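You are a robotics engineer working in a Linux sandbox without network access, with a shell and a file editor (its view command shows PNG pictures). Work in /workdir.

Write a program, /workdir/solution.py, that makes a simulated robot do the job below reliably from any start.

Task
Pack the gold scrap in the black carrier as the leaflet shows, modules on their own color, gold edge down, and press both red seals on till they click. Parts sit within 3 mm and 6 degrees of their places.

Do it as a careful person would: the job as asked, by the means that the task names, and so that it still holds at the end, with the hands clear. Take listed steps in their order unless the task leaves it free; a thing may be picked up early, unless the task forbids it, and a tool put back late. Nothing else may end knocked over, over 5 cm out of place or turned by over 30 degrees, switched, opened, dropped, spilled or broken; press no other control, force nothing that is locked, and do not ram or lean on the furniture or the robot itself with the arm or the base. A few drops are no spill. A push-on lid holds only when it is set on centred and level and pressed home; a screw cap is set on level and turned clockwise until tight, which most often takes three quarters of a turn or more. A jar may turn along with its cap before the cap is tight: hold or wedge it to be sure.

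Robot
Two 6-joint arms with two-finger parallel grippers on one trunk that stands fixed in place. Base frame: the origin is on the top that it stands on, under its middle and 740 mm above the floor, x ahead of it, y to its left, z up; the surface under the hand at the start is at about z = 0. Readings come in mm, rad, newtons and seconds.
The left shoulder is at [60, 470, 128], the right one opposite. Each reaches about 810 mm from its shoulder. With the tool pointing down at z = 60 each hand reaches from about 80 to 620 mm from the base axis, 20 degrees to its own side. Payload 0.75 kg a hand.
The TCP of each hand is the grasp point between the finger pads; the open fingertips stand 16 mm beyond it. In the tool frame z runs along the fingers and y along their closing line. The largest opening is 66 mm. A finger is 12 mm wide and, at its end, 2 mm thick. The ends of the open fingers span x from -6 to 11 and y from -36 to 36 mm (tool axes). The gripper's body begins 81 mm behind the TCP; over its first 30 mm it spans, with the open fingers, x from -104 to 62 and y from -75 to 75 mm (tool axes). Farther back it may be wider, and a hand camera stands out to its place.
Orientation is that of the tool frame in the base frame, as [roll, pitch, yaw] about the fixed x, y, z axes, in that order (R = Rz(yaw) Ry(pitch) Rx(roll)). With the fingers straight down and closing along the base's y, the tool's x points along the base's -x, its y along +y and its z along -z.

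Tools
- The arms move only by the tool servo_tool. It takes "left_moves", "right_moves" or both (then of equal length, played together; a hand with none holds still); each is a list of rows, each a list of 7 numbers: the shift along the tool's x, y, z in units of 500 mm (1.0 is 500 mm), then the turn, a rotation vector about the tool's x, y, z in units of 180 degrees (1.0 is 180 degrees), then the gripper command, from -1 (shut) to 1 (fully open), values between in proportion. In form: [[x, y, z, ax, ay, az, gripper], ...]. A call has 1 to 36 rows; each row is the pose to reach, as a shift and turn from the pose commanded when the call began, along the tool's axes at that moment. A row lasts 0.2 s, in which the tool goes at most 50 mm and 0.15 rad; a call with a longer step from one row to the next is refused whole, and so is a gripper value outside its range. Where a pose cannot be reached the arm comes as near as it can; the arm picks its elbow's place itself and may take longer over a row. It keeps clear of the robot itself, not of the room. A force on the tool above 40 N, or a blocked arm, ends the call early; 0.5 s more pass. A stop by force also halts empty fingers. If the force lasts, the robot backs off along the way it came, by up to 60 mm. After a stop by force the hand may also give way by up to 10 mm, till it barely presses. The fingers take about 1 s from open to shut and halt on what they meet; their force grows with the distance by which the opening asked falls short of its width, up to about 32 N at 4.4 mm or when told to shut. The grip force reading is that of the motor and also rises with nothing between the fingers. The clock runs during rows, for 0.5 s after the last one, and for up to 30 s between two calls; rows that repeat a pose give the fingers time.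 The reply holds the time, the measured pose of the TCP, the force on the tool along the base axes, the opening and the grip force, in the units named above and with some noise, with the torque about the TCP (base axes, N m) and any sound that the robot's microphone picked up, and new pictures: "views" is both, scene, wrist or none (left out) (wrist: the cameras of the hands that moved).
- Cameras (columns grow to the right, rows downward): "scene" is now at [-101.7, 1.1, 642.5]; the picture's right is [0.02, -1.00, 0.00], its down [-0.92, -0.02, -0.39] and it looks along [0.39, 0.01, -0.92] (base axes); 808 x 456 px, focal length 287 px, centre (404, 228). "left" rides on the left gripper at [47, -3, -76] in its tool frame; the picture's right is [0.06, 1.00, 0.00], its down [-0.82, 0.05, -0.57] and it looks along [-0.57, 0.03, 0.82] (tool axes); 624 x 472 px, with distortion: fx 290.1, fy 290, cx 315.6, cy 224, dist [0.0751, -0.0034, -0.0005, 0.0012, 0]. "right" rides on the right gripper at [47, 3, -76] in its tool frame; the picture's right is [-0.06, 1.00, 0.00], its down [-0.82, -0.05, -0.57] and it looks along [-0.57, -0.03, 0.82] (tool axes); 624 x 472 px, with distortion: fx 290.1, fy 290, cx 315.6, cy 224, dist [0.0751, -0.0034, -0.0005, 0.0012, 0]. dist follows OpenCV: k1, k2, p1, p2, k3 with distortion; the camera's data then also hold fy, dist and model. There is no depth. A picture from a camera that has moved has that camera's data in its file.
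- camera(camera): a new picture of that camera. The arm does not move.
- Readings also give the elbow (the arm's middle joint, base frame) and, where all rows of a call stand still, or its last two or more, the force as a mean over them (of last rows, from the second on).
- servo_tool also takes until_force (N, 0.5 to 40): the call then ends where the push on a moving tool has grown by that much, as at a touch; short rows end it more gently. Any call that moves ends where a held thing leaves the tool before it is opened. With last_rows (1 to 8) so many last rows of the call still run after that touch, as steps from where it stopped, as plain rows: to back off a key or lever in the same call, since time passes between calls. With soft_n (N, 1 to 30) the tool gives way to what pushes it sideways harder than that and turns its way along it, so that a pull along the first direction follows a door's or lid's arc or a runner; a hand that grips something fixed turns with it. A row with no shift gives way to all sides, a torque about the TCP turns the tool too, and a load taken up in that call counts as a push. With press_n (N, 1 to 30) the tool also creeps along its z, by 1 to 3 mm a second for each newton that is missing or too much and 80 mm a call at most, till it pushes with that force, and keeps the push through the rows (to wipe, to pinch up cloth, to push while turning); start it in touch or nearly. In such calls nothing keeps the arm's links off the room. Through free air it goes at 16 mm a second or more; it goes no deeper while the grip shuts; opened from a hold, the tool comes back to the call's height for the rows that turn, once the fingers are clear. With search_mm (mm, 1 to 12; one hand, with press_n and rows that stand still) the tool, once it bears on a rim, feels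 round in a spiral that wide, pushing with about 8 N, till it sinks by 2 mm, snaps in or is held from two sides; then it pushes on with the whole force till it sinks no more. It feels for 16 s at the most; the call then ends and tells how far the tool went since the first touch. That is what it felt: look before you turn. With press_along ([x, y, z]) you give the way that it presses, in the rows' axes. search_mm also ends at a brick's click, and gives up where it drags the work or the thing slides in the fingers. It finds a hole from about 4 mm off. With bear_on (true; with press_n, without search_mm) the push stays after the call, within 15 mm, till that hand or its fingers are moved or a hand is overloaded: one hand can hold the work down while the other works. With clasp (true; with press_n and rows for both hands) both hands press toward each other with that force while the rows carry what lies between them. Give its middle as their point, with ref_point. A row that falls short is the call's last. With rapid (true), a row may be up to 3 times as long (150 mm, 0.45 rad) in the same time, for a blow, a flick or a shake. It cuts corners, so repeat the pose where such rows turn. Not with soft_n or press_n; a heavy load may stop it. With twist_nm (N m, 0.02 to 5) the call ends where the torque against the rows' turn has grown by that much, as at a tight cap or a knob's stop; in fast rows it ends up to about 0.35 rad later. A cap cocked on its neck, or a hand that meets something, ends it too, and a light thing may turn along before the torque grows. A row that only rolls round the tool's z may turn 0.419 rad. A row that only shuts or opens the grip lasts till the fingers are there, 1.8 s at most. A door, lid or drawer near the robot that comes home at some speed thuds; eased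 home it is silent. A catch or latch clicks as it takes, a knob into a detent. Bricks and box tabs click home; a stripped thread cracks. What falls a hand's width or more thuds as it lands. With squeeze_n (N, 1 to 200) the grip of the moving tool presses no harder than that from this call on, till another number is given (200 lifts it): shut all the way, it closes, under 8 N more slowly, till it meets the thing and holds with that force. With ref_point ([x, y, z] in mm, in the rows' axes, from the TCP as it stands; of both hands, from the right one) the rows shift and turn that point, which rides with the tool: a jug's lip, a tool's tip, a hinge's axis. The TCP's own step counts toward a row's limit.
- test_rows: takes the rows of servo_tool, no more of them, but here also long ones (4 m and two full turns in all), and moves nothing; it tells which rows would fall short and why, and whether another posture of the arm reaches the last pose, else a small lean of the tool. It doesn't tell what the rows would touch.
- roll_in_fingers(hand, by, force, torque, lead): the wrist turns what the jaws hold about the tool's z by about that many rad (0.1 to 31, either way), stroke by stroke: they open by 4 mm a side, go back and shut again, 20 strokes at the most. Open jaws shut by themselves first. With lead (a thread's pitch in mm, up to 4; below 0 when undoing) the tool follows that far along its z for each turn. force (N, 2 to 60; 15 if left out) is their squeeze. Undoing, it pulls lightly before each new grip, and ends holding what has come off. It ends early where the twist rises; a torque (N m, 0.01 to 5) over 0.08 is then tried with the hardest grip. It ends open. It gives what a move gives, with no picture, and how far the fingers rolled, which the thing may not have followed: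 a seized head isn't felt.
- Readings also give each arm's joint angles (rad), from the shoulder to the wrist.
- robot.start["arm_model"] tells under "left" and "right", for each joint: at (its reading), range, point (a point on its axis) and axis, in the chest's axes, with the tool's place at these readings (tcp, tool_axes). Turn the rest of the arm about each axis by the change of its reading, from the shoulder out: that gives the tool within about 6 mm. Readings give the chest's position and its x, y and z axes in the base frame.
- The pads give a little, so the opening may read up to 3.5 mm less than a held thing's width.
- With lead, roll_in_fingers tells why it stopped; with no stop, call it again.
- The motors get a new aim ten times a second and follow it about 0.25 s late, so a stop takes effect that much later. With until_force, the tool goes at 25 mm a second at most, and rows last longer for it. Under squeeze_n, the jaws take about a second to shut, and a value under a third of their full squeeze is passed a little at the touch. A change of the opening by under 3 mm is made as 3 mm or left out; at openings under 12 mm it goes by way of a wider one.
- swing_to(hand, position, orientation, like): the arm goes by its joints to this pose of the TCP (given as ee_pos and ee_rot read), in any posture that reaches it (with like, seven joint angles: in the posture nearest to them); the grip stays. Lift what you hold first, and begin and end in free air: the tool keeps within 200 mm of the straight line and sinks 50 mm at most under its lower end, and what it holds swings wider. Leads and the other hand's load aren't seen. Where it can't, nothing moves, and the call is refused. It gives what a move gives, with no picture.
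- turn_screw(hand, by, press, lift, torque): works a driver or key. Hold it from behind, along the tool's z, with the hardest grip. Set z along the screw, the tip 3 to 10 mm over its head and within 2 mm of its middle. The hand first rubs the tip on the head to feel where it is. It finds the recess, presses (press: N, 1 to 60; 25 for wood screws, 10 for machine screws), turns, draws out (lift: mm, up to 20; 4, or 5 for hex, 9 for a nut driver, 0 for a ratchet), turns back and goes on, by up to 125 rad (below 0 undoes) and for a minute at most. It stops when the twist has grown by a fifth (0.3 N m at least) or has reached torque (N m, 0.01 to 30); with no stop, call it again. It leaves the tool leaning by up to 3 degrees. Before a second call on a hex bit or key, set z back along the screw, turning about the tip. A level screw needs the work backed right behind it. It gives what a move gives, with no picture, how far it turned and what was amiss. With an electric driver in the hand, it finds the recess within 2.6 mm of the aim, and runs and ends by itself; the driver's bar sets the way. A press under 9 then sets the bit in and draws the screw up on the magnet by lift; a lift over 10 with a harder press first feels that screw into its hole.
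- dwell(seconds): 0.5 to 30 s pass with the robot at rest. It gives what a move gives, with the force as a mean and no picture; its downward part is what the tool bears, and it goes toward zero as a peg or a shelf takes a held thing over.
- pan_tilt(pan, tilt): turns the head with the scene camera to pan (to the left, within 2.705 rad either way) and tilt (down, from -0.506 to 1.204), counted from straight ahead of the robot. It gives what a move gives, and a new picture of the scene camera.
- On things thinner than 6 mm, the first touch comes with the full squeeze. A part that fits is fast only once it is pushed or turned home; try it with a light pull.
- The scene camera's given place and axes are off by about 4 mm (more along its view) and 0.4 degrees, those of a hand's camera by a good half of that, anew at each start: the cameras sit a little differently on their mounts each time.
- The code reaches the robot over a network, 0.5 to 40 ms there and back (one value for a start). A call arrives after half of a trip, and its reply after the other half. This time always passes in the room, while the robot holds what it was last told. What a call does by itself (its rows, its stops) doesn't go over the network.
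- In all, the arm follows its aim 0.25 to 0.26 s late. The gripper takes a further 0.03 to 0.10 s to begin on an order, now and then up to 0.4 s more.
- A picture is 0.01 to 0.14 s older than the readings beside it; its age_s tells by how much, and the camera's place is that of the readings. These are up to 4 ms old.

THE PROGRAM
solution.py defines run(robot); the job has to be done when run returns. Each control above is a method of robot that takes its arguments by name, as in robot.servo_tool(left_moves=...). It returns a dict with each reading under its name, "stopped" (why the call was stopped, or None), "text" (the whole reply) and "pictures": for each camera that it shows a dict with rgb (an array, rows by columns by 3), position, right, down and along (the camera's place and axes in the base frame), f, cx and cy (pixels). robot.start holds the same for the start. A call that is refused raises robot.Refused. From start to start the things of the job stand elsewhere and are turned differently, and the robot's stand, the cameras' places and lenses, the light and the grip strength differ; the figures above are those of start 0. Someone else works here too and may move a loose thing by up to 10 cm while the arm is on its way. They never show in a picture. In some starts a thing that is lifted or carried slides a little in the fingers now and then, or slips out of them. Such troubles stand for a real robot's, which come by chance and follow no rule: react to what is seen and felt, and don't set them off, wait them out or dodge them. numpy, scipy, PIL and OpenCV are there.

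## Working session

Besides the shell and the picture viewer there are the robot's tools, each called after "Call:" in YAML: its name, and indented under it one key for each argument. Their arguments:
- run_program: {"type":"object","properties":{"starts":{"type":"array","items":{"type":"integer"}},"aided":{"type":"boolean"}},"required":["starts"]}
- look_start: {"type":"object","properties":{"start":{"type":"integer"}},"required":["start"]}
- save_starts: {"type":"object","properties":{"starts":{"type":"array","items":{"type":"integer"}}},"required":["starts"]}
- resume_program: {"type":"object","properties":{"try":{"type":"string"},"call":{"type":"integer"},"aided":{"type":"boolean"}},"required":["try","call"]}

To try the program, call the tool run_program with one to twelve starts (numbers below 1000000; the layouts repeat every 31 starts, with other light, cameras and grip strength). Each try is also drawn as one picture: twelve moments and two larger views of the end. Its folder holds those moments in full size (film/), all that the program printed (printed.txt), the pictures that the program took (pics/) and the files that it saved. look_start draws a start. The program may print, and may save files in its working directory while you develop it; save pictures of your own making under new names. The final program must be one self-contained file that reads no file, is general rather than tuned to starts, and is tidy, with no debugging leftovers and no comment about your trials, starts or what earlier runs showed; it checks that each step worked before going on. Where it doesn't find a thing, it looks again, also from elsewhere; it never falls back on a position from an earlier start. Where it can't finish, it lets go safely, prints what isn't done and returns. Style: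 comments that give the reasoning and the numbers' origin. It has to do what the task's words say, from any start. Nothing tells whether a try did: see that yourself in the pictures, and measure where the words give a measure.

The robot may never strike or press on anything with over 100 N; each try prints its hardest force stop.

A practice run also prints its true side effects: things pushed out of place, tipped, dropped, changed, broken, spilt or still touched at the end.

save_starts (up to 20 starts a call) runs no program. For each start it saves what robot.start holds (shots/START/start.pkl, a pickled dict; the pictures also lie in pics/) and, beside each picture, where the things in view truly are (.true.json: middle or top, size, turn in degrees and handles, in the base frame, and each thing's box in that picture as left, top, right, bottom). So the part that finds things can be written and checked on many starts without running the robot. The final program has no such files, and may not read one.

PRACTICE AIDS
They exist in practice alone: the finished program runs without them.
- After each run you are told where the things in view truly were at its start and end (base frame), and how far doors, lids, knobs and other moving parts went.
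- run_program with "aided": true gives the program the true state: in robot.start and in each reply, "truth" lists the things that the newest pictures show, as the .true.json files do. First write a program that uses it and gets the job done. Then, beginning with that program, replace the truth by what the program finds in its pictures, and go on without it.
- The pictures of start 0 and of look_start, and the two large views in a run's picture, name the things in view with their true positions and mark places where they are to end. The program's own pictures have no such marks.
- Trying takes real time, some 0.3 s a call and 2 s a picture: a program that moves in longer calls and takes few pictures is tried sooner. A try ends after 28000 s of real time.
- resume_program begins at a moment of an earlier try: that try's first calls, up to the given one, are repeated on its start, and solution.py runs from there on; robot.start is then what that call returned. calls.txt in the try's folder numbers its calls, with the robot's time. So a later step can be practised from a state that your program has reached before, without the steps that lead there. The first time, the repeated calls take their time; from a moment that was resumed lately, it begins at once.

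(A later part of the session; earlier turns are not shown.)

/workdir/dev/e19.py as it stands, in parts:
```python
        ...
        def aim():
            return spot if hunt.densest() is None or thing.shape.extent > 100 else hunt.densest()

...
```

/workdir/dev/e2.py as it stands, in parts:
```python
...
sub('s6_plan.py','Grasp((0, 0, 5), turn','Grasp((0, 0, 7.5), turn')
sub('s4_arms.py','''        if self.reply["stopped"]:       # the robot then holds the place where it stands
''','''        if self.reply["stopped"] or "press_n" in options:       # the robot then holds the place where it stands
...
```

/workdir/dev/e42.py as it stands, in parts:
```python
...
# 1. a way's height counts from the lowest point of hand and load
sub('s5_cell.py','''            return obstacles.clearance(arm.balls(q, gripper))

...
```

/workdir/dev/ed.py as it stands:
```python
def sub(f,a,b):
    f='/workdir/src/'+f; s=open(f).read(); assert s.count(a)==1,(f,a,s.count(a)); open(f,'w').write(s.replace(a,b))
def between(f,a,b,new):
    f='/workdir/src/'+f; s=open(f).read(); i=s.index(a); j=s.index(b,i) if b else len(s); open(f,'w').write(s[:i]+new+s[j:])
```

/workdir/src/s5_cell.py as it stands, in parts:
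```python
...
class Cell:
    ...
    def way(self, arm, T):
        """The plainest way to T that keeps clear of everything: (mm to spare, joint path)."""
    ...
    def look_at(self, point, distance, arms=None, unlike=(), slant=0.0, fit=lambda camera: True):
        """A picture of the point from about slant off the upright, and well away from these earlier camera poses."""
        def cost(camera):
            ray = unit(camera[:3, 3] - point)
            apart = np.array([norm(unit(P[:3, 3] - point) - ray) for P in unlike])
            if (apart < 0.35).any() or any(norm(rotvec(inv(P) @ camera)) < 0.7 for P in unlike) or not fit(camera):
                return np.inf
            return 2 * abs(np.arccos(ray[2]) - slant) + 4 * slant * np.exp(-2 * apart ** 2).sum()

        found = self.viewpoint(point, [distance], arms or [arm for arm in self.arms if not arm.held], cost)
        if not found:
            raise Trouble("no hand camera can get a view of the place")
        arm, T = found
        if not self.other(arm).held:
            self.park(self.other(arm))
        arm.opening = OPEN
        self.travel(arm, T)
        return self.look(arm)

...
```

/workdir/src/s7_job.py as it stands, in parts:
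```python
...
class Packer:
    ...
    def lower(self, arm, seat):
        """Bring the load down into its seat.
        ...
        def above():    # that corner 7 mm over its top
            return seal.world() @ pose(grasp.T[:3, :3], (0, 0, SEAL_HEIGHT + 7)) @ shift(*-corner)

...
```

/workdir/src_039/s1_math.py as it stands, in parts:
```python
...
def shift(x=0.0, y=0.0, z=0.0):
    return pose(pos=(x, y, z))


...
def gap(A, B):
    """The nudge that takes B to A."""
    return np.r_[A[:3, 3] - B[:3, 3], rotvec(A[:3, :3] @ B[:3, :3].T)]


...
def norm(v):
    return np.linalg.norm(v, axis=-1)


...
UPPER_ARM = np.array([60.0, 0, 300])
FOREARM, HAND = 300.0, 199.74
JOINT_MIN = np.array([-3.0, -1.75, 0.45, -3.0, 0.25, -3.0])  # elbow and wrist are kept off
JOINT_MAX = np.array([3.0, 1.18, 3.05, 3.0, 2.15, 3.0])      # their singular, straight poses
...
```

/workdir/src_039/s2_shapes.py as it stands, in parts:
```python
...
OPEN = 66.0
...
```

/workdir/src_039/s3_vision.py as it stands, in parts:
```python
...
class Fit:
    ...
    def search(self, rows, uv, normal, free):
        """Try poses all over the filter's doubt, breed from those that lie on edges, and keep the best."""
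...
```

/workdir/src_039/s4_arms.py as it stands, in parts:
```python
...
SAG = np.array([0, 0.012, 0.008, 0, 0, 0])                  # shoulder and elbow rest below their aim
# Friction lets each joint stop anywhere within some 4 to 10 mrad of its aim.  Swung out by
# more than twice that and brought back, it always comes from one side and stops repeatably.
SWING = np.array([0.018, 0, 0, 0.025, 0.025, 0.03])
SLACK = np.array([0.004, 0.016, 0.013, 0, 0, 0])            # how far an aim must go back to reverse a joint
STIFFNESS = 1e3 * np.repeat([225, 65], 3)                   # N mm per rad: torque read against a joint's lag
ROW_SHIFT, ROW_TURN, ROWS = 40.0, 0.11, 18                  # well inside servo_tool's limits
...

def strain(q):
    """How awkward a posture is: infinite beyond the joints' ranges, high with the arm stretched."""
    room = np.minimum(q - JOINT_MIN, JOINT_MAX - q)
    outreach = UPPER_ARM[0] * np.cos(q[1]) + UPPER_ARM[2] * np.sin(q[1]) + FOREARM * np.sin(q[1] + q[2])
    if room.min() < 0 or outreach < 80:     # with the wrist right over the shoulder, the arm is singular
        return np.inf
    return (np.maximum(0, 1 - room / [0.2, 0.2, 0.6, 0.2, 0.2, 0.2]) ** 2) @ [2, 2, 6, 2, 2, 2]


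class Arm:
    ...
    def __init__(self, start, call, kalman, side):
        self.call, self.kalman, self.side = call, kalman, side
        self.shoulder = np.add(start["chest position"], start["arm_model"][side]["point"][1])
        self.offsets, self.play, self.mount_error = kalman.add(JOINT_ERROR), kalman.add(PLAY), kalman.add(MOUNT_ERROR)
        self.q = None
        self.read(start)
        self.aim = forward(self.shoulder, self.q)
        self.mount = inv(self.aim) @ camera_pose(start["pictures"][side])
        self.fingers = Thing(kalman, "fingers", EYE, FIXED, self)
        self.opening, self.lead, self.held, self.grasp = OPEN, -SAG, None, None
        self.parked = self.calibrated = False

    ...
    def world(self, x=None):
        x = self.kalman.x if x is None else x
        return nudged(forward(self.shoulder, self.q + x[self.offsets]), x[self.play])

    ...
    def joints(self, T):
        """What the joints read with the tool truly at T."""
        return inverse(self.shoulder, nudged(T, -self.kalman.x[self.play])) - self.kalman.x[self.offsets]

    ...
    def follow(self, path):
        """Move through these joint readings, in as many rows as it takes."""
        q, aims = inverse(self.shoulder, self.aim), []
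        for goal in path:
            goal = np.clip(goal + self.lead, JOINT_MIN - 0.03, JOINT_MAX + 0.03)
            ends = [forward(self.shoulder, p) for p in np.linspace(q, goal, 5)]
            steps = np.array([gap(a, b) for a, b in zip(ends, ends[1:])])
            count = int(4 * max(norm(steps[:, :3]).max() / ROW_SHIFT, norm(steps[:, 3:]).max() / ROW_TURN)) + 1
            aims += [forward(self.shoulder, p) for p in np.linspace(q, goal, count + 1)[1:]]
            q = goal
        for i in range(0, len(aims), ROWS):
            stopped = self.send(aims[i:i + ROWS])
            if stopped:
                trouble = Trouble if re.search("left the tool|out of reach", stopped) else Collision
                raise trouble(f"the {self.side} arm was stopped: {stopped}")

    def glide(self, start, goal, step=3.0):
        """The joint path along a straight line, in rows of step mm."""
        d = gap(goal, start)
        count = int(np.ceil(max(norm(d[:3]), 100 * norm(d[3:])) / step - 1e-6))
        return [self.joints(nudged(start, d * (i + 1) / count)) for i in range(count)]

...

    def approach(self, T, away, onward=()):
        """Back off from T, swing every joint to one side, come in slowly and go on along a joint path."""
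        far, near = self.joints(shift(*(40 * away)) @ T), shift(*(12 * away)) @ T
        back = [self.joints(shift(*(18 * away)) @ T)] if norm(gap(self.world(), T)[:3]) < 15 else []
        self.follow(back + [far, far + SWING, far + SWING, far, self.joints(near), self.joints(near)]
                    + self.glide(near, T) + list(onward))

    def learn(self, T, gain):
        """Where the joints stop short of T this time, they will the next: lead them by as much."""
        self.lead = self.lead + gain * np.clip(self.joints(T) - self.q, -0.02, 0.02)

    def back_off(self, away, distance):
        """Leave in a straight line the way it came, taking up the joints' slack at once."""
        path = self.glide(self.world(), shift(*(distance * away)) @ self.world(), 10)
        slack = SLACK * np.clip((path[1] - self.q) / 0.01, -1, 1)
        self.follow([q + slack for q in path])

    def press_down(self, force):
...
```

```bash
cd /workdir && cat src/s6_plan.py src/s1_math.py; cat dev/debug.py
```

```text
# ----------------------------------------------------------------------------
# Choosing arms and grasps
# ----------------------------------------------------------------------------
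HOVER = 60.0                        # this far above a grasp or a seat, a load clears the carrier's posts
LEANS = np.arange(-50, 51, 10) * DEG       # the steepest serve only to turn a fallen thing over


class Grasp:
    """A pinch: the tool's pose in the thing's frame, and the opening before and after."""

    def __init__(self, tips, facing, lean, width, opening, cost=0.0, places=True):
        # Leaning lowers one corner of the 10 mm wide tips, so they are raised by as much.
        self.T = shift(*tips) @ facing @ shift(z=-5 * abs(np.sin(lean))) @ turn(1, lean) @ shift(*-TIP)
        self.width, self.opening, self.cost = width, opening, cost + (lean / (25 * DEG)) ** 2
        self.places = places and abs(lean) < 45 * DEG       # whether the thing can be seated from this grasp
        self.on_rim = width < 5     # a module then shows its own hand's camera too little to be tracked


def side_grasps(places_x, depths, height):
    """For a long thing that has fallen on its side: across its height, to be passed to the other hand."""
    return [Grasp((x, side * depth, height / 2), turn(0, side * np.pi / 2) @ turn(2, half) @ DOWN, lean,
                  height, height + play, depths[0] - depth + 12 - play, places=False)
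            for x, depth, side, half, lean, play
            in itertools.product(places_x, depths, (-1, 1), (0, np.pi), LEANS[1::2], (12, 7))]


@functools.lru_cache(None)
def grasps(kind):
    quarters, over = [turn(2, k * np.pi / 2) @ DOWN for k in range(4)], turn(0, np.pi)
    if kind in MODULES:
        # On the bare strip under the top edge, and off the middle: there the fingers miss the
        # posts, and the camera can see the near end.  Neighbours stand 20 mm apart.
        return [Grasp((x, 0, MODULE_HEIGHT - 11), facing, lean, 3.0, 16, (abs(x) - 32) / 30, x * facing[0, 0] > 0)
                for x, facing, lean in itertools.product((-54, -44, -32, 32, 44, 54), quarters[::2], LEANS[1:-1])
                ] + side_grasps((-55, -30, 0, 30, 55), (3, 1, -1), MODULE_HEIGHT)
    if kind in CHIP_HALF:           # as deep as whatever the chip lies on allows; from below if it is upside down
        width = 2 * CHIP_HALF[kind]
        return [Grasp((0, 0, z), side @ facing, lean, width, width + play, cost + 11 - play, side is EYE)
                for z, side, cost in ((1.2, EYE, 0), (3.5, EYE, 3.5), (6.5, over, 0))
                for facing, lean, play in itertools.product(quarters, LEANS, (11, 6))]
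    if kind == "seal":
        return [Grasp((0, 0, z), side @ turn(2, k * np.pi / 8) @ DOWN, lean, 2 * SEAL_RADIUS, 32, 0, side is EYE)
                for z, side in ((7.5, EYE), (9.5, over)) for k in range(16) for lean in LEANS]
    if kind == "bar":               # it is the same upside down
        return ([Grasp((x, 0, 4), facing, lean, 15.8, 34, abs(x) / 8) for x in (0, -40, 40) for facing in quarters[::2]
                 for lean in LEANS] + side_grasps((-50, 50), (4,), BAR_HEIGHT))
    return [Grasp((0, 0, LID_TOP + 3), facing, lean, 18, 34) for facing in quarters[::2] for lean in LEANS]


def turned_copies(kind, T):
    """All the poses in which a thing looks the same as in T."""
    count = min(16, 360 // SHAPES[kind].period)
    return [T @ turn(2, 2 * np.pi * k / count) for k in range(count)]


def reach_cost(arm, T):
    return max(strain(arm.joints(T)), strain(arm.joints(raised(T, HOVER))))


def cheapest(options, extra, patience=20000):
    """The best of (cost, ...) options once a slow extra cost is added; None if all are infinite."""
    best = (np.inf, None)
    for option in sorted(options, key=lambda option: option[0])[:patience]:
        if option[0] >= best[0]:
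            break
        cost = option[0] + extra(*option[1:])
        if cost < best[0]:
            best = (cost, *option[1:])
    return best if best[0] < np.inf else None


class Planner:
    """Ways to bring one thing from where it is to one of its goals."""

    def __init__(self, cell, thing):
        self.cell, self.thing, self.grasps = cell, thing, grasps(thing.kind)
        self.obstacles, self.surface = cell.obstacles(without=[thing]), thing.shape.surface(20)
        self.holds = [(0, arm, arm.grasp) for arm in cell.arms if arm.held is thing] or self.stances(thing.world())

    def crowding(self, arm, T, grasp):
        """What it costs that the hand comes close to other things as it holds the thing in pose T.

        The models err on the safe side, so a slight overlap is a last resort rather than ruled out.
        """
        q = arm.joints(T @ grasp.T)
        wide, shut = (self.obstacles.clearance(arm.balls(q, gripper_balls(w))) for w in (grasp.opening, grasp.width))
        overlap = max(0.3 - wide, -shut)
        return np.inf if overlap > 3 else 3 * max(0, 1 - wide / 6) ** 2 + (overlap > 0) * (25 + 5 * overlap)

    def distrust(self, arm, T):
        """What has failed is apt to fail again, and so is anything within some 40 mm and 35 degrees of it."""
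        return sum(5 * np.exp(-((gap(T, P) / np.repeat([40, 0.6], 3)) ** 2).sum())
                   for other, P in self.thing.shunned if other is arm)

    def risk(self, arm, T, grasp):
        return self.crowding(arm, T, grasp) + self.distrust(arm, T @ grasp.T)

    def stances(self, T):
        """(cost, arm, grasp) for each way to get at the thing in pose T, from no more than 60 degrees aside."""
        options = [(reach_cost(arm, T @ g.T) + g.cost + 0.3 * arm.parked, arm, g)
                   for g in self.grasps if (T @ g.T)[2, 2] < -0.5 for arm in self.cell.arms]
        options = [(cost + self.risk(arm, T, g), arm, g) for cost, arm, g in options if cost < np.inf]
        return [option for option in options if option[0] < np.inf]

    def direct(self, holds, goals):
        """(cost, arm, grasp, goal): the arm that picks the thing up also sets it down."""
        options = [(cost + reach_cost(arm, goal @ g.T), arm, g, goal)
                   for cost, arm, g in holds if g.places for goal in goals]
        return cheapest(options, lambda arm, g, goal: self.risk(arm, goal, g))

    def free_spots(self, apart):
        """Places on the table, so far apart, with room round the thing; those easiest for both arms first."""
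        outline = self.thing.shape.surface(10)
        outline = np.c_[outline[:, :2], np.full(len(outline), 30), np.full(len(outline), 28)]
        low = outline - (0, 0, 27, 28)
        spots = [shift(x, y) @ turn(2, a) for x in range(100, 460, 20) for y in range(-500, 501, 20)
                 for a in (0, np.pi / 2)]
        spots = [T for T in spots if self.obstacles.clearance(moved_balls(T, outline)) > 0
                 and self.obstacles.clearance(moved_balls(T, low * (1.5, 1.5, 1, 1))) > 2]
        chosen = []
        for T in sorted(spots, key=lambda T: max(norm(T[:3, 3] - arm.shoulder) for arm in self.cell.arms)):
            if all(norm(T[:3, 3] - P[:3, 3]) > apart or T[0, 0] != P[0, 0] and self.thing.shape.period > 90
                   for P in chosen):
                chosen.append(T)
        return chosen

    def relay(self, goals):
        """(cost, arm, grasp, spot): set it down on a free spot from which either arm can go on."""
        options = []
        for spot in self.free_spots(25)[:30]:
            first = self.direct(self.holds, turned_copies(self.thing.kind, spot))
            second = first and self.direct(self.stances(spot), goals)
            if second:
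                options.append((first[0] + second[0], *first[1:]))
            if len(options) == 6:
                break
        return min(options, key=lambda option: option[0], default=None)

    def laid(self, grasp, lean):
        """(cost, pose) of the thing on the table under a tool that leans so: upright and low is best."""
        middle = self.thing.shape.boxes[0, :3]
        T = pose((DOWN @ turn(1, lean) @ inv(grasp.T))[:3, :3])
        T = shift(*-apply(T, middle)) @ T
        T = raised(T, -apply(T, self.surface)[:, 2].min())
        return 20 * np.arccos(np.clip(T[2, 2], -1, 1)) + apply(T, middle)[2] / 3, T

    def resting(self):
        """(cost, arm, grasp, pose): onto a free spot, so that leaning the tool now and next time sets it upright."""
        # A long thing must lie along its spot; the others may face any way.
        headings = np.arange(0, 360, 180 if self.thing.shape.period > 90 else 30) * DEG
        spots = [spot @ turn(2, heading) for spot in self.free_spots(70)[:12] for heading in headings]

        @functools.lru_cache(None)
        def promise(grasp):
            return min(self.laid(grasp, lean)[0] for lean in LEANS)

        def placings(cost, arm, grasp, T):
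            options = [(cost + reach_cost(arm, spot @ T @ grasp.T), arm, grasp, spot @ T) for spot in spots]
            options = [(cost + self.crowding(arm, P, grasp), arm, grasp, P) for cost, *_, P in options if cost < np.inf]
            return [option for option in options if option[0] < np.inf]

        def onward(_arm, _grasp, T):
            return min((cost + promise(g) for cost, _, g in self.stances(T)), default=200)

        ways = [(cost + extra, arm, grasp, T) for cost, arm, grasp in self.holds
                for extra, T in (self.laid(grasp, lean) for lean in LEANS)]
        ways = (placings(*way) for way in sorted(ways, key=lambda way: way[0])[:200])
        options = sum(itertools.islice(filter(None, ways), 4), [])
        sample = np.random.default_rng(0).permutation(len(options))[:60]       # looking ahead is slow
        return cheapest([options[i] for i in sample], onward)

    def handover(self, goals):
        """(cost, giver, grasp, meeting pose, taker's grasp): pass the thing from hand to hand."""
        takes = [take for goal in goals for take in self.stances(goal) if take[2].places]
        # A taker that does not reach the goal can at least pass it back into a good grasp.
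        takes += [(15 + g.cost, arm, g) for arm in self.cell.arms for g in self.grasps if g.places]

        @functools.lru_cache(None)
        def hand(grasp):
            return moved_balls(grasp.T, gripper_balls(grasp.opening))

        options = [(a + b, giver, give, take) for a, giver, give in sorted(self.holds, key=lambda hold: hold[0])[:80]
                   for b, taker, take in takes if taker is not giver and ball_clearance(hand(give), hand(take)) >= 14]
        best = cheapest(options, lambda *option: (self.meeting(*option) or [np.inf])[0], 500)
        return best and (*best[:3], self.meeting(*best[1:])[1], best[3])

    @functools.lru_cache(None)
    def meeting(self, giver, give, take):
        """(cost, pose of the thing) at which both hands can hold it at ease, low over the table."""
        taker, options = self.cell.other(giver), []
        up = -unit(give.T[:3, 2] + take.T[:3, 2])
        level = pose(Rotation.align_vectors([[0, 0, 1]], [up])[0].as_matrix())
        for x, y, heading in itertools.product((190, 250, 310), (-60, 0, 60), np.arange(0, 360, 20) * DEG):
            T = shift(x, y, 85) @ turn(2, heading) @ level
            postures = giver.joints(raised(T @ give.T, 30)), taker.joints(raised(T @ take.T, 50))
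            options.append((sum(map(strain, postures)), T))

        def extra(T):
            a, b = (arm.balls(arm.joints(T @ g.T), gripper_balls(g.opening))
                    for arm, g in ((giver, give), (taker, take)))
            return 0 if min(ball_clearance(a, b), self.obstacles.clearance(np.vstack([a, b]))) >= 14 else np.inf
        return cheapest(options, extra)


"""Pack the gold scrap: modules, chips, keeper bar, lid and seals, in the leaflet's order.

The arms' readings are off by millimetres and degrees while the seats leave
about 1 mm of play, so nothing is placed by the readings alone.  Edge models of
the things are fitted to every picture, and one Kalman filter estimates both
where the things are and how far each joint's reading is off.

Units are mm, rad and N.  A pose is a 4x4 matrix.
"""
import contextlib
import copy
import functools
import itertools
import re

import cv2
import numpy as np
from scipy.ndimage import gaussian_filter, gaussian_filter1d, maximum_filter
from scipy.spatial.distance import cdist
from scipy.spatial.transform import Rotation

# ----------------------------------------------------------------------------
# Poses
# ----------------------------------------------------------------------------
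EYE = np.eye(4)
UP = np.array([0.0, 0, 1])
DEG = np.pi / 180
CUBE = np.array(list(itertools.product((-1, 1), repeat=3)))


def pose(rot=EYE[:3, :3], pos=(0, 0, 0)):
    T = np.eye(4)
    T[:3, :3], T[:3, 3] = rot, pos
    return T


def shift(x=0.0, y=0.0, z=0.0):
    return pose(pos=(x, y, z))


def turn(axis, angle):
    """A turn about the x (0), y (1) or z (2) axis."""
    T = np.eye(4)
    i, j = (axis + 1) % 3, (axis + 2) % 3
    T[i, i] = T[j, j] = np.cos(angle)
    T[j, i] = np.sin(angle)
    T[i, j] = -T[j, i]
    return T


def inv(T):
    return pose(T[:3, :3].T, -T[:3, :3].T @ T[:3, 3])


def apply(T, points):
    return np.asarray(points, float) @ T[:3, :3].T + T[:3, 3]


def apply_each(poses, points):
    return np.einsum("nij,kj->nki", poses[:, :3, :3], points) + poses[:, None, :3, 3]


def turned_about(rotations, points, places):
    """The poses with these rotations that bring these points to these places."""
    poses = np.tile(EYE, (len(rotations), 1, 1))
    poses[:, :3, :3], poses[:, :3, 3] = rotations.as_matrix(), places - rotations.apply(np.array(points))
    return poses


def rotvec(T):
    sine = np.array([T[2, 1] - T[1, 2], T[0, 2] - T[2, 0], T[1, 0] - T[0, 1]]) / 2
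    angle = np.arctan2(norm(sine), (T[0, 0] + T[1, 1] + T[2, 2] - 1) / 2)
    return sine / np.sinc(angle / np.pi) if angle < 3 else Rotation.from_matrix(T[:3, :3]).as_rotvec()


def nudged(T, d):
    """T shifted by d[:3] and turned by d[3:] about its own origin, both in its parent's axes."""
    return pose(cv2.Rodrigues(np.array(d[3:], float))[0] @ T[:3, :3], T[:3, 3] + d[:3])


def gap(A, B):
    """The nudge that takes B to A."""
    return np.r_[A[:3, 3] - B[:3, 3], rotvec(A[:3, :3] @ B[:3, :3].T)]


def raised(T, height):
    return shift(z=height) @ T


def flattened(T):
    """T set level on the table."""
    return shift(*T[:2, 3]) @ turn(2, np.arctan2(T[1, 0], T[0, 0]))


def norm(v):
    return np.linalg.norm(v, axis=-1)


def unit(v):
    return v / (norm(v)[..., None] + 1e-12)


def in_parts(function, items, size):
    """function(items), worked out part by part to save memory."""
    return np.concatenate([function(items[i:i + size]) for i in range(0, len(items), size)])


# ----------------------------------------------------------------------------
# Arm kinematics (link lengths and joint ranges as robot.start["arm_model"] gives them)
# ----------------------------------------------------------------------------
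DOWN = turn(1, np.pi)               # fingers down, hand camera on the robot's side
UPPER_ARM = np.array([60.0, 0, 300])
FOREARM, HAND = 300.0, 199.74
JOINT_MIN = np.array([-3.0, -1.75, 0.45, -3.0, 0.25, -3.0])  # elbow and wrist are kept off
JOINT_MAX = np.array([3.0, 1.18, 3.05, 3.0, 2.15, 3.0])      # their singular, straight poses


def forward(shoulder, q):
    upper = turn(2, q[0]) @ turn(1, q[1])
    fore = upper @ shift(*UPPER_ARM) @ turn(1, q[2]) @ shift(z=FOREARM)
    return shift(*shoulder) @ fore @ turn(2, q[3]) @ turn(1, q[4]) @ turn(2, q[5]) @ shift(z=HAND)


def inverse(shoulder, T):
    """Elbow-up joint angles for a tool pose; out of reach, those of the stretched arm."""
    wrist = T[:3, 3] - T[:3, 2] * HAND - shoulder
    upper, bend = norm(UPPER_ARM), np.arctan2(UPPER_ARM[0], UPPER_ARM[2])
    elbow = np.arccos(np.clip((wrist @ wrist - upper ** 2 - FOREARM ** 2) / (2 * upper * FOREARM), -1, 1))
    q0 = np.arctan2(wrist[1], wrist[0])
    q1 = (np.arctan2(norm(wrist[:2]), wrist[2]) - bend
          - np.arctan2(FOREARM * np.sin(elbow), upper + FOREARM * np.cos(elbow)))
    q2 = elbow + bend
    M = (turn(2, q0) @ turn(1, q1 + q2))[:3, :3].T @ T[:3, :3]
    return np.array([q0, q1, q2, np.arctan2(M[1, 2], M[0, 2]), np.arccos(np.clip(M[2, 2], -1, 1)),
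                     np.arctan2(M[2, 1], -M[2, 0])])




# ============================ development only ===============================
import pickle, time, traceback, os
np.set_printoptions(suppress=True, precision=2, linewidth=220)
_LOG = open('log.txt', 'w'); _D = dict(cell=None, n=0, calls=0, t=0.0, truth=None, depth=0)
def L(*a): print(f"{_D['t']:6.1f} #{_D['calls']}", *a, file=_LOG, flush=True)
class _Rob:
    def __init__(s, r): s._r = r; s.start = r.start; s.Refused = r.Refused
    def __getattr__(s, name):
        f = getattr(s._r, name)
        def g(**kw):
            try: r = f(**kw)
            except Exception as e: L('   !!', name, 'refused', e); raise
            _D['calls'] += 1; _D['t'] = r.get('time', _D['t'])
            if r.get('pictures'): _D['truth'] = r.get('truth'); _D['pic'] = list(r['pictures'].values())[0]
            odd = [l for l in r['text'].split('\n') if l and not l.startswith(('left_', 'right_', 'chest', 'head', 'time', 'truth', 'left joints allow', 'right joints allow', 'stops so far', 'stopped in'))]
            if name not in ('camera', 'pan_tilt') and (odd or r['stopped']): L('   !!', name, r['stopped'], odd)
            return r
        return g
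class _P(pickle.Pickler):
    def persistent_id(s, o):
        if isinstance(o, _Rob) or getattr(o, '__name__', '') == 'call': return 'robot'
        if isinstance(o, Shape): return 'shape ' + next((k for k, v in SHAPES.items() if v is o), '')
        if isinstance(o, type) and o.__module__ == __name__: return 'class ' + o.__name__
def _name(t): return f"{t.kind}{[u for u in _D['cell'].things if u.kind == t.kind].index(t) if t in _D['cell'].things else '?'}"
def _fmt(T):
    return f"{T[:3, 3].round(1)} yaw {np.degrees(np.arctan2(T[1, 0], T[0, 0])):.1f} tilt {np.degrees(np.arccos(np.clip(T[2, 2], -1, 1))):.1f}"
_NM = {'carrier': 'shipping carrier', 'green module': 'memory module', 'blue module': 'memory module', 'large chip': 'large ceramic chip', 'small chip': 'small ceramic chip', 'bar': 'keeper bar', 'lid': 'carrier lid', 'seal': 'press seal'}
_H = {'carrier': 26, 'green module': 15, 'blue module': 15, 'large chip': 4, 'small chip': 4, 'bar': 7.8, 'lid': 37, 'seal': 8.3}
def _truth(t):
    tr = _D['truth']
    if not tr or t.kind not in _NM: return ''
    tr = [o for o in (tr if isinstance(tr, list) else tr['things']) if o['name'] == _NM[t.kind]]
    if not tr: return ''
    c = apply(t.world(), [0, 0, _H[t.kind]]); o = min(tr, key=lambda o: norm(c - o['centre']))
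    return f"ERR {(c - o['centre']).round(1)} true yaw {o['yaw']} tilt {o['tilt']}"
def _overlay(view, extra=()):
    im = (255 * (view.rgb[:, :, ::-1] / 255.) ** 0.65).astype('uint8').copy(); ts = _D['cell'].things + [t for t in extra if t not in _D['cell'].things]
    for t in ts:
        rows, uv, n = view.outline(t.shape, inv(view.world()) @ t.world(), [(inv(view.world()) @ o.world(), o.shape.boxes) for o in ts + view.hands if o is not t])
        for u in uv: im[int(round(u[1])), int(round(u[0]))] = (0, 255, 255)
    cv2.imwrite(f"ov{view.n:03d}.jpg", im, [cv2.IMWRITE_JPEG_QUALITY, 93])
def _wrap(cls, name, before=None, after=None):
    f = getattr(cls, name)
    def g(s, *a, **k):
        if before: before(s, *a, **k)
        r = f(s, *a, **k)
        if after: after(r, s, *a, **k)
        return r
    setattr(cls, name, g)
def _snap(view, cell, arm=None, **k):
    _D['n'] += 1; view.n = _D['n']; side = arm.side if isinstance(arm, Arm) else 'scene'
    keep = [a.reply for a in cell.arms]
    for a in cell.arms: a.reply = None
    pic = dict(_D['pic']); pic['rgb'] = cv2.imencode('.png', pic['rgb'])[1]
    with open(f"st{view.n:03d}.pkl", 'wb') as f: _P(f).dump(dict(cell=cell, side=side, pic=pic, truth=_D['truth'], call=_D['calls']))
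    for a, r in zip(cell.arms, keep): a.reply = r
    L(f"  look {view.n} {side}"); _overlay(view)
_wrap(Cell, 'look', after=_snap); _wrap(Cell, 'overview', after=_snap)
_wrap(Cell, '__init__', before=lambda s, r: _D.update(cell=s))
_FITS = []
_wrap(Fit, '__init__', after=lambda r, s, *a, **k: _FITS.append(f"{s.hits}/{s.expected}e{s.evidence:.1f}s{getattr(s, 'surprise', 0):.1f}"))
def _tr(r, cell, view, t, *a, **k):
    L(f"   {'ok  ' if r else 'FAIL'} {_name(t)} {' '.join(_FITS[:2] + _FITS[2:][-1:])} {_fmt(t.world())}", f"nudge {cell.kalman.x[t.block] * [1, 1, 1, 57.3, 57.3, 57.3]}" if isinstance(t.parent, Arm) else '', _truth(t)); _overlay(view, [t])
for n in ('track', 'detect'): _wrap(Cell, n, before=lambda *a, **k: _FITS.clear(), after=_tr)
def _ap(r, arm, T, *a, **k): L(f"  approach {arm.side[0]} miss {gap(arm.world(), T) * [1, 1, 1, 1e3, 1e3, 1e3]} lead {(arm.lead * 1e3).round(0)} q2 {arm.q[2]:.2f}")
_wrap(Arm, 'learn', before=lambda s, *a: _ap(None, s, *a))
_wrap(Arm, 'approach', before=lambda s, T, away, on=(): L('  approach-try') if len(on) else None)
_wrap(Arm, 'grip', after=lambda r, arm, o: L(f"  grip {arm.side[0]} {o:.0f} -> {arm.width} F {arm.reply[arm.side + '_grasp_force']}"))
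def _mf(r, s, t, seat):
    arm = t.parent if isinstance(t.parent, Arm) else None
    if not arm and (norm(r.mean(0)) > 25 or _D.get('mf') == (_D['calls'], tuple(r.mean(0).round(1))) or abs(r[:, :2]).max() > 25): return
    _D['mf'] = (_D['calls'], tuple(r.mean(0).round(1)))
    L(f"  misfit {r.mean(0).round(1)} z {r[:, 2].round(1)}", f"F {arm.reply[arm.side + '_force']} w {arm.width} aim-q {gap(arm.aim, forward(arm.shoulder, arm.q + arm.lead))[:3].round(1)}" if arm else '')
_wrap(Packer, 'misfit', after=_mf)
if hasattr(Packer, 'report'): _wrap(Packer, 'report', before=lambda s, t, seat, seen: s.misfit(t, seat))
def _arg(a):
    if isinstance(a, Arm): return a.side
    if isinstance(a, Thing): return _name(a)
    if isinstance(a, Grasp): return f"G({apply(a.T, TIP).round(0)} z {a.T[:3, 2]} x {a.T[:3, 0]})"
    if isinstance(a, np.ndarray) and a.shape == (4, 4): return _fmt(a)
    return str(a)[:60]
for cls, names in ((Packer, 'pack take set_down hand_over insert release verify regroup press_home review take_off'), (Cell, 'park find calibrate hunt')):
    for n in names.split():
        if hasattr(cls, n): _wrap(cls, n, before=lambda s, *a, n=n, **k: None if n == 'park' and a[0].parked else L(n.upper() if n == 'pack' else n, *map(_arg, a)))
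_RF = []
_wrap(Hunt, 'refined', after=lambda r, s, *a: _RF.append(f"{r[0]:.1f}/{r[1]:.2f}"))
def _cc(r, h, *a):
    L(f"   {'FOUND' if r else 'NOTYET'} {_name(h.thing)} v{len(h.views)} {' '.join(_RF)} {_fmt(h.thing.world())}", _truth(h.thing))
    for v, _ in h.views: _overlay(v, [h.thing])
_wrap(Hunt, 'conclude', before=lambda *a: _RF.clear(), after=_cc)
for n in ('direct', 'relay', 'resting', 'handover'):
    _wrap(Planner, n, after=lambda r, s, *a, n=n: None if n == 'direct' and a[0] is not s.holds or n == 'direct' and len(a[1]) and a[1][0][2, 3] == 0 else L('  plan', n, len(s.holds), f'{r[0]:.1f}' if r else None))
_wrap(Trouble, '__init__', before=lambda s, *a: L('TROUBLE', *a))
_run = run
def run(robot):
    t0 = time.time()
    try: _run(_Rob(robot))
    except Exception: traceback.print_exc(limit=-4); L(traceback.format_exc())
    L('END real', round(time.time() - t0), 'cpu', round(time.process_time()), 'rss', __import__('resource').getrusage(0).ru_maxrss // 1024, [(a.side, (a.kalman.x[a.offsets] * 1e3).round(0), a.kalman.x[a.mount_error]) for a in _D['cell'].arms])
_wrap(Arm, 'press_down', before=lambda s, f: _D.update(z=s.world()[:3, 3]), after=lambda r, s, f: f and L('  pressed', s.world()[:3, 3] - _D['z'], s.reply[s.side + '_force'], s.width))
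def _sent(r, s, aims):
    d = inverse(s.shoulder, s.aim) - s.lead - s.q
    Q = np.array([inverse(s.shoulder, T) for T in aims]); g = gap(forward(s.shoulder, s.q + s.lead), s.aim)
    if len(aims) > 5 and abs(Q[0] - Q[-1]).max() > 0.15 or norm(g[:3]) > 12: L(f"  sent {s.side[0]} n{len(aims)} lag {(d * 1e3).round(0)} mm {g[:3].round(0)} |{norm(g[:3]):.0f}| q {Q[-1]} q4max {Q[:, 4].max():.2f} q4min {Q[:, 4].min():.2f} held {s.held and s.held.kind}")
_wrap(Arm, 'send', after=_sent)
```

```bash
cd /workdir && ls runs | tail -30 && cat dev/lg.sh dev/ed.py && cat > /tmp/band.py <<'E'
import re,glob,sys,numpy as np
for f in sorted(glob.glob(f'runs/{sys.argv[1]}*/log.txt')+glob.glob(f'runs/{sys.argv[1]}*/*/log.txt')):
    R={'l':[], 'r':[]}
    for l in open(f):
        m=re.search(r'sent (.) n\d+ lag \[(.*?)\] mm .* q \[(.*?)\] .*held (.*)',l)
        if m and m[4].strip()!='lid':
            lag=np.array(m[2].split(),float); q=np.array(m[3].split(),float)
            o=60*np.cos(q[1])+300*np.sin(q[1])+300*np.sin(q[1]+q[2])
            R[m[1]].append((o,lag[1],lag[2]))
    s=f
    for k,v in R.items():
        v=np.array(v)
        for lo,hi in((150,300),(350,450),(450,560)):
            w=v[(v[:,0]>lo)&(v[:,0]<hi)]
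            s+=f' | {k}{lo}: '+(f'{np.percentile(w[:,1],90)-np.percentile(w[:,1],10):.0f},{np.percentile(w[:,2],90)-np.percentile(w[:,2],10):.0f}' if len(w)>5 else '-')
    print(s)
E
python3 /tmp/band.py 047
```

```text
040_start330
041_start331
041_start332
041_start333
041_start334
041_start335
041_start336
041_start337
041_start338
041_start339
041_start340
042_start335
043_start335
044_start335
045_start335
046_start335
047_start31
047_start32
047_start37
047_start40
047_start44
047_start46
047_start47
047_start51
047_start53
047_start56
047_start59
047_start61
048_start25
048_start56
#!/bin/sh
# lg.sh run from to : compact log
f=/workdir/runs/$1/log.txt
awk -v a=${2:-0} -v b=${3:-99999} '$1+0>=a && $1+0<=b && $2 ~ /^#/' $f | sed -E 's/^ *([0-9]+)\.[0-9] #[0-9]+ +/\1 /; s/\[ +/[/g; s/ +/ /g; s/\. / /g; s/ \]/]/g; s/ module/M/g; s/ chip/C/g; s/ tilt 0.0//; s/true yaw/ty/; s/-0 /0 /g' | cut -c1-${W:-190}
def sub(f,a,b):
    f='/workdir/src/'+f; s=open(f).read(); assert s.count(a)==1,(f,a,s.count(a)); open(f,'w').write(s.replace(a,b))
def between(f,a,b,new):
    f='/workdir/src/'+f; s=open(f).read(); i=s.index(a); j=s.index(b,i) if b else len(s); open(f,'w').write(s[:i]+new+s[j:])
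runs/047_start31/log.txt | l150: 12,13 | l350: 39,32 | l450: - | r150: 30,28 | r350: 39,31 | r450: 34,33
runs/047_start32/log.txt | l150: 22,27 | l350: 29,25 | l450: 35,24 | r150: 24,20 | r350: 42,29 | r450: 54,30
runs/047_start37/log.txt | l150: 25,28 | l350: 52,41 | l450: 29,23 | r150: 42,17 | r350: 50,23 | r450: 53,24
runs/047_start40/log.txt | l150: 24,27 | l350: 29,27 | l450: 32,33 | r150: 30,26 | r350: 30,24 | r450: 35,26
runs/047_start44/log.txt | l150: 13,19 | l350: 39,30 | l450: 25,12 | r150: 23,29 | r350: 33,32 | r450: 35,30
runs/047_start46/log.txt | l150: 17,26 | l350: 27,23 | l450: 34,20 | r150: 20,23 | r350: 38,27 | r450: 32,24
runs/047_start47/log.txt | l150: 13,10 | l350: 33,25 | l450: 29,34 | r150: 26,23 | r350: 32,24 | r450: 29,24
runs/047_start51/log.txt | l150: 17,25 | l350: 27,28 | l450: 29,23 | r150: 14,27 | r350: 27,24 | r450: 32,31
runs/047_start53/log.txt | l150: 16,21 | l350: 33,27 | l450: 30,24 | r150: 31,23 | r350: 29,22 | r450: 35,22
runs/047_start56/log.txt | l150: 22,23 | l350: 21,17 | l450: 43,23 | r150: 31,30 | r350: 30,30 | r450: 38,34
runs/047_start59/log.txt | l150: 13,18 | l350: 27,29 | l450: 41,27 | r150: 35,26 | r350: 26,24 | r450: 33,31
runs/047_start61/log.txt | l150: 16,20 | l350: 34,29 | l450: 30,29 | r150: 33,23 | r350: 29,21 | r450: 22,24
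```

```bash
cd /workdir && cat > dev/e44.py <<'E'
from ed import *
f='s4_arms.py'
sub(f,'''# Friction lets each joint stop anywhere within some 4 to 10 mrad of its aim.  Swung out by
# more than twice that and brought back, it always comes from one side and stops repeatably.
SWING = np.array([0.018, 0, 0, 0.025, 0.025, 0.03])
SLACK = np.array([0.004, 0.016, 0.013, 0, 0, 0])            # how far an aim must go back to reverse a joint
''','''# Friction lets each of the other joints stop anywhere within some 4 to 10 mrad of its aim.  Swung out
# by more than twice that and brought back, it always comes from one side and stops repeatably.
SWING = np.array([0.018, 0, 0, 0.025, 0.025, 0.03])
''')
between(f,'def strain(q):','    return (np.maximum(0, 1 - room','''def outreach(q):
    """How far the wrist is from the shoulder, seen from above."""
    return UPPER_ARM[0] * np.cos(q[1]) + UPPER_ARM[2] * np.sin(q[1]) + FOREARM * np.sin(q[1] + q[2])


def slack(q):
    """How much lower shoulder and elbow stop after rising than after sinking.

    Their friction grows with the weight that they bear: at full stretch, the hand stops 20 mm lower.
    """
    return np.array([0, 5.5e-5 * abs(outreach(q)), 0.014, 0, 0, 0])


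def strain(q):
    """How awkward a posture is: infinite beyond the joints' ranges, high with the arm stretched."""
    room = np.minimum(q - JOINT_MIN, JOINT_MAX - q)
    if room.min() < 0 or outreach(q) < 80:      # with the wrist right over the shoulder, the arm is singular
        return np.inf
''')
sub(f,'''        self.opening, self.lead, self.held, self.grasp = OPEN, -SAG, None, None
''','''        self.opening, self.held, self.grasp = OPEN, None, None
        self.lead, self.hoist = -SAG, np.zeros(6)       # the aim leads by the first, less the second for a rising joint
''')
sub(f,"goal = np.clip(goal + self.lead, JOINT_MIN","goal = np.clip(goal + self.lead - self.hoist, JOINT_MIN")
between(f,'    def approach(self','    def learn(self','''    def approach(self, T, away, onward=()):
        """Back off from T, swing every joint to one side, come in slowly and go on along a joint path."""
        goal, far, near = self.joints(T), self.joints(shift(*(40 * away)) @ T), shift(*(12 * away)) @ T
        back = [self.joints(shift(*(18 * away)) @ T)] if norm(gap(self.world(), T)[:3]) < 15 else []
        # Shoulder and elbow cannot be swung, as one side is downward.  Where the way in turns one of them by
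        # too little to get it moving, it starts from higher up, and so it sinks all the way.
        rise, band = far - goal, slack(goal)
        rising = rise > 1.5 * band
        lift = np.where(rising | (band == 0), 0, np.minimum(0, -2 * band - rise))
        self.hoist = band * rising
        far, way_in = far + lift, [self.joints(near)] + self.glide(near, T)
        way_in = [q + share * lift for q, share in zip(way_in, np.linspace(0.3, 0, len(way_in)))]
        self.follow(back + [far, far + SWING, far + SWING, far, way_in[0]] + way_in + list(onward))

''')
sub(f,'''        slack = SLACK * np.clip((path[1] - self.q) / 0.01, -1, 1)
        self.follow([q + slack for q in path])
''','''        band = slack(self.q)
        self.hoist = np.clip(self.hoist + band * (self.q - path[1]) / 0.01, 0, band)
        self.follow(path)
''')
sub('s5_cell.py','''        """A picture of the point from about slant off the upright, and well away from these earlier camera poses."""
''','''        """A picture of the point from a camera pose that is fit, about slant off the upright and unlike these."""
''')
E
cd dev && python3 e44.py && cd .. && sed -i 's/arm.q + arm.lead))/arm.q + arm.lead - arm.hoist))/; s/- s.lead - s.q/- s.lead + s.hoist - s.q/; s/s.q + s.lead)/s.q + s.lead - s.hoist)/; s/ q2 {arm.q\[2\]:.2f}")/ q2 {arm.q[2]:.2f} hoist {(arm.hoist[1:3] * 1e3).round(0)}")/' dev/debug.py && ./build.sh && awk 'length>120' src/*.py; grep -n "SLACK\|slack" src/*.py
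cat > dev/apstat.py <<'E'
import re,glob,sys,numpy as np
first=[];second=[];later=[];counts=[];tr={}
for pat in sys.argv[1:]:
  for f in sorted(glob.glob(f'/workdir/runs/{pat}*/log.txt')):
    k=0
    for l in open(f):
        if 'TROUBLE' in l:
            t=re.sub(r'left|right|green|blue|large|small','',l.split('TROUBLE')[1].strip())[:60]; tr[t]=tr.get(t,0)+1
        m=re.search(r'approach . miss \[(.*?)\]',l)
        if m:
            v=np.array(m[1].split(),float)[:3]
            (first if k==0 else second if k==1 else later).append(v); k+=1
        elif re.search(r' (grip|misfit|TROUBLE|take|insert|set_down|release) ',l) and k:
            counts.append(k); k=0
for n,a in(('first',first),('second',second),('later',later)):
    a=np.array(a); h=np.hypot(a[:,0],a[:,1])
    print(n,len(a),'lateral 50/90/99',np.percentile(h,[50,90,99]).round(1),'z 1/10/50/90/99',np.percentile(a[:,2],[1,10,50,90,99]).round(1))
print('home_ins',len(counts),'mean',np.mean(counts).round(2),np.bincount(counts))
for t,n in sorted(tr.items(),key=lambda x:-x[1]): print(n,t)
E
python3 dev/apstat.py 047
```

```text
2474 solution.py
src/s4_arms.py:68:def slack(q):
src/s4_arms.py:177:        rise, band = far - goal, slack(goal)
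src/s4_arms.py:190:        """Leave in a straight line the way it came, taking up the joints' slack at once."""
src/s4_arms.py:192:        band = slack(self.q)
src/s7_job.py:256:        The hand scatters by about 1 mm, as much as the seats' play, and its joints' slack swallows any
first 593 lateral 50/90/99 [1.9 4.3 6.8] z 1/10/50/90/99 [-21.6  -3.7   0.    4.5  10.9]
second 485 lateral 50/90/99 [0.9 1.8 2.8] z 1/10/50/90/99 [-11.6  -1.8  -0.1   1.2   6.8]
later 576 lateral 50/90/99 [0.8 1.7 2.6] z 1/10/50/90/99 [-5.2 -2.   0.   3.   7. ]
home_ins 592 mean 2.79 [  0 108 325  55  24  14  11  15  14   4   8  10   1   1   2]
17 the  hand does not settle where it should
15 the  module does not go down into its place
9 the  module does not sit 
9 no hand can bring the  module to its place
8 the fingers missed the  module
6 the bar does not go down into its place
4 the  arm was stopped: stopped in row 6 ( hand): the held thi
3 the bar is not where it was
3 the  module has slipped out
3 the bar does not sit 
3 the seal does not go down into its place
2 the lid is not where it was
1 the lid has slipped out
1 the fingers missed the seal
1 the carrier is not where it was
1 the  arm was stopped: stopped in row 10 ( hand): the held th
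1 the bar has slipped out
1 the  arm was stopped: stopped in row 3 ( hand): the force on
```

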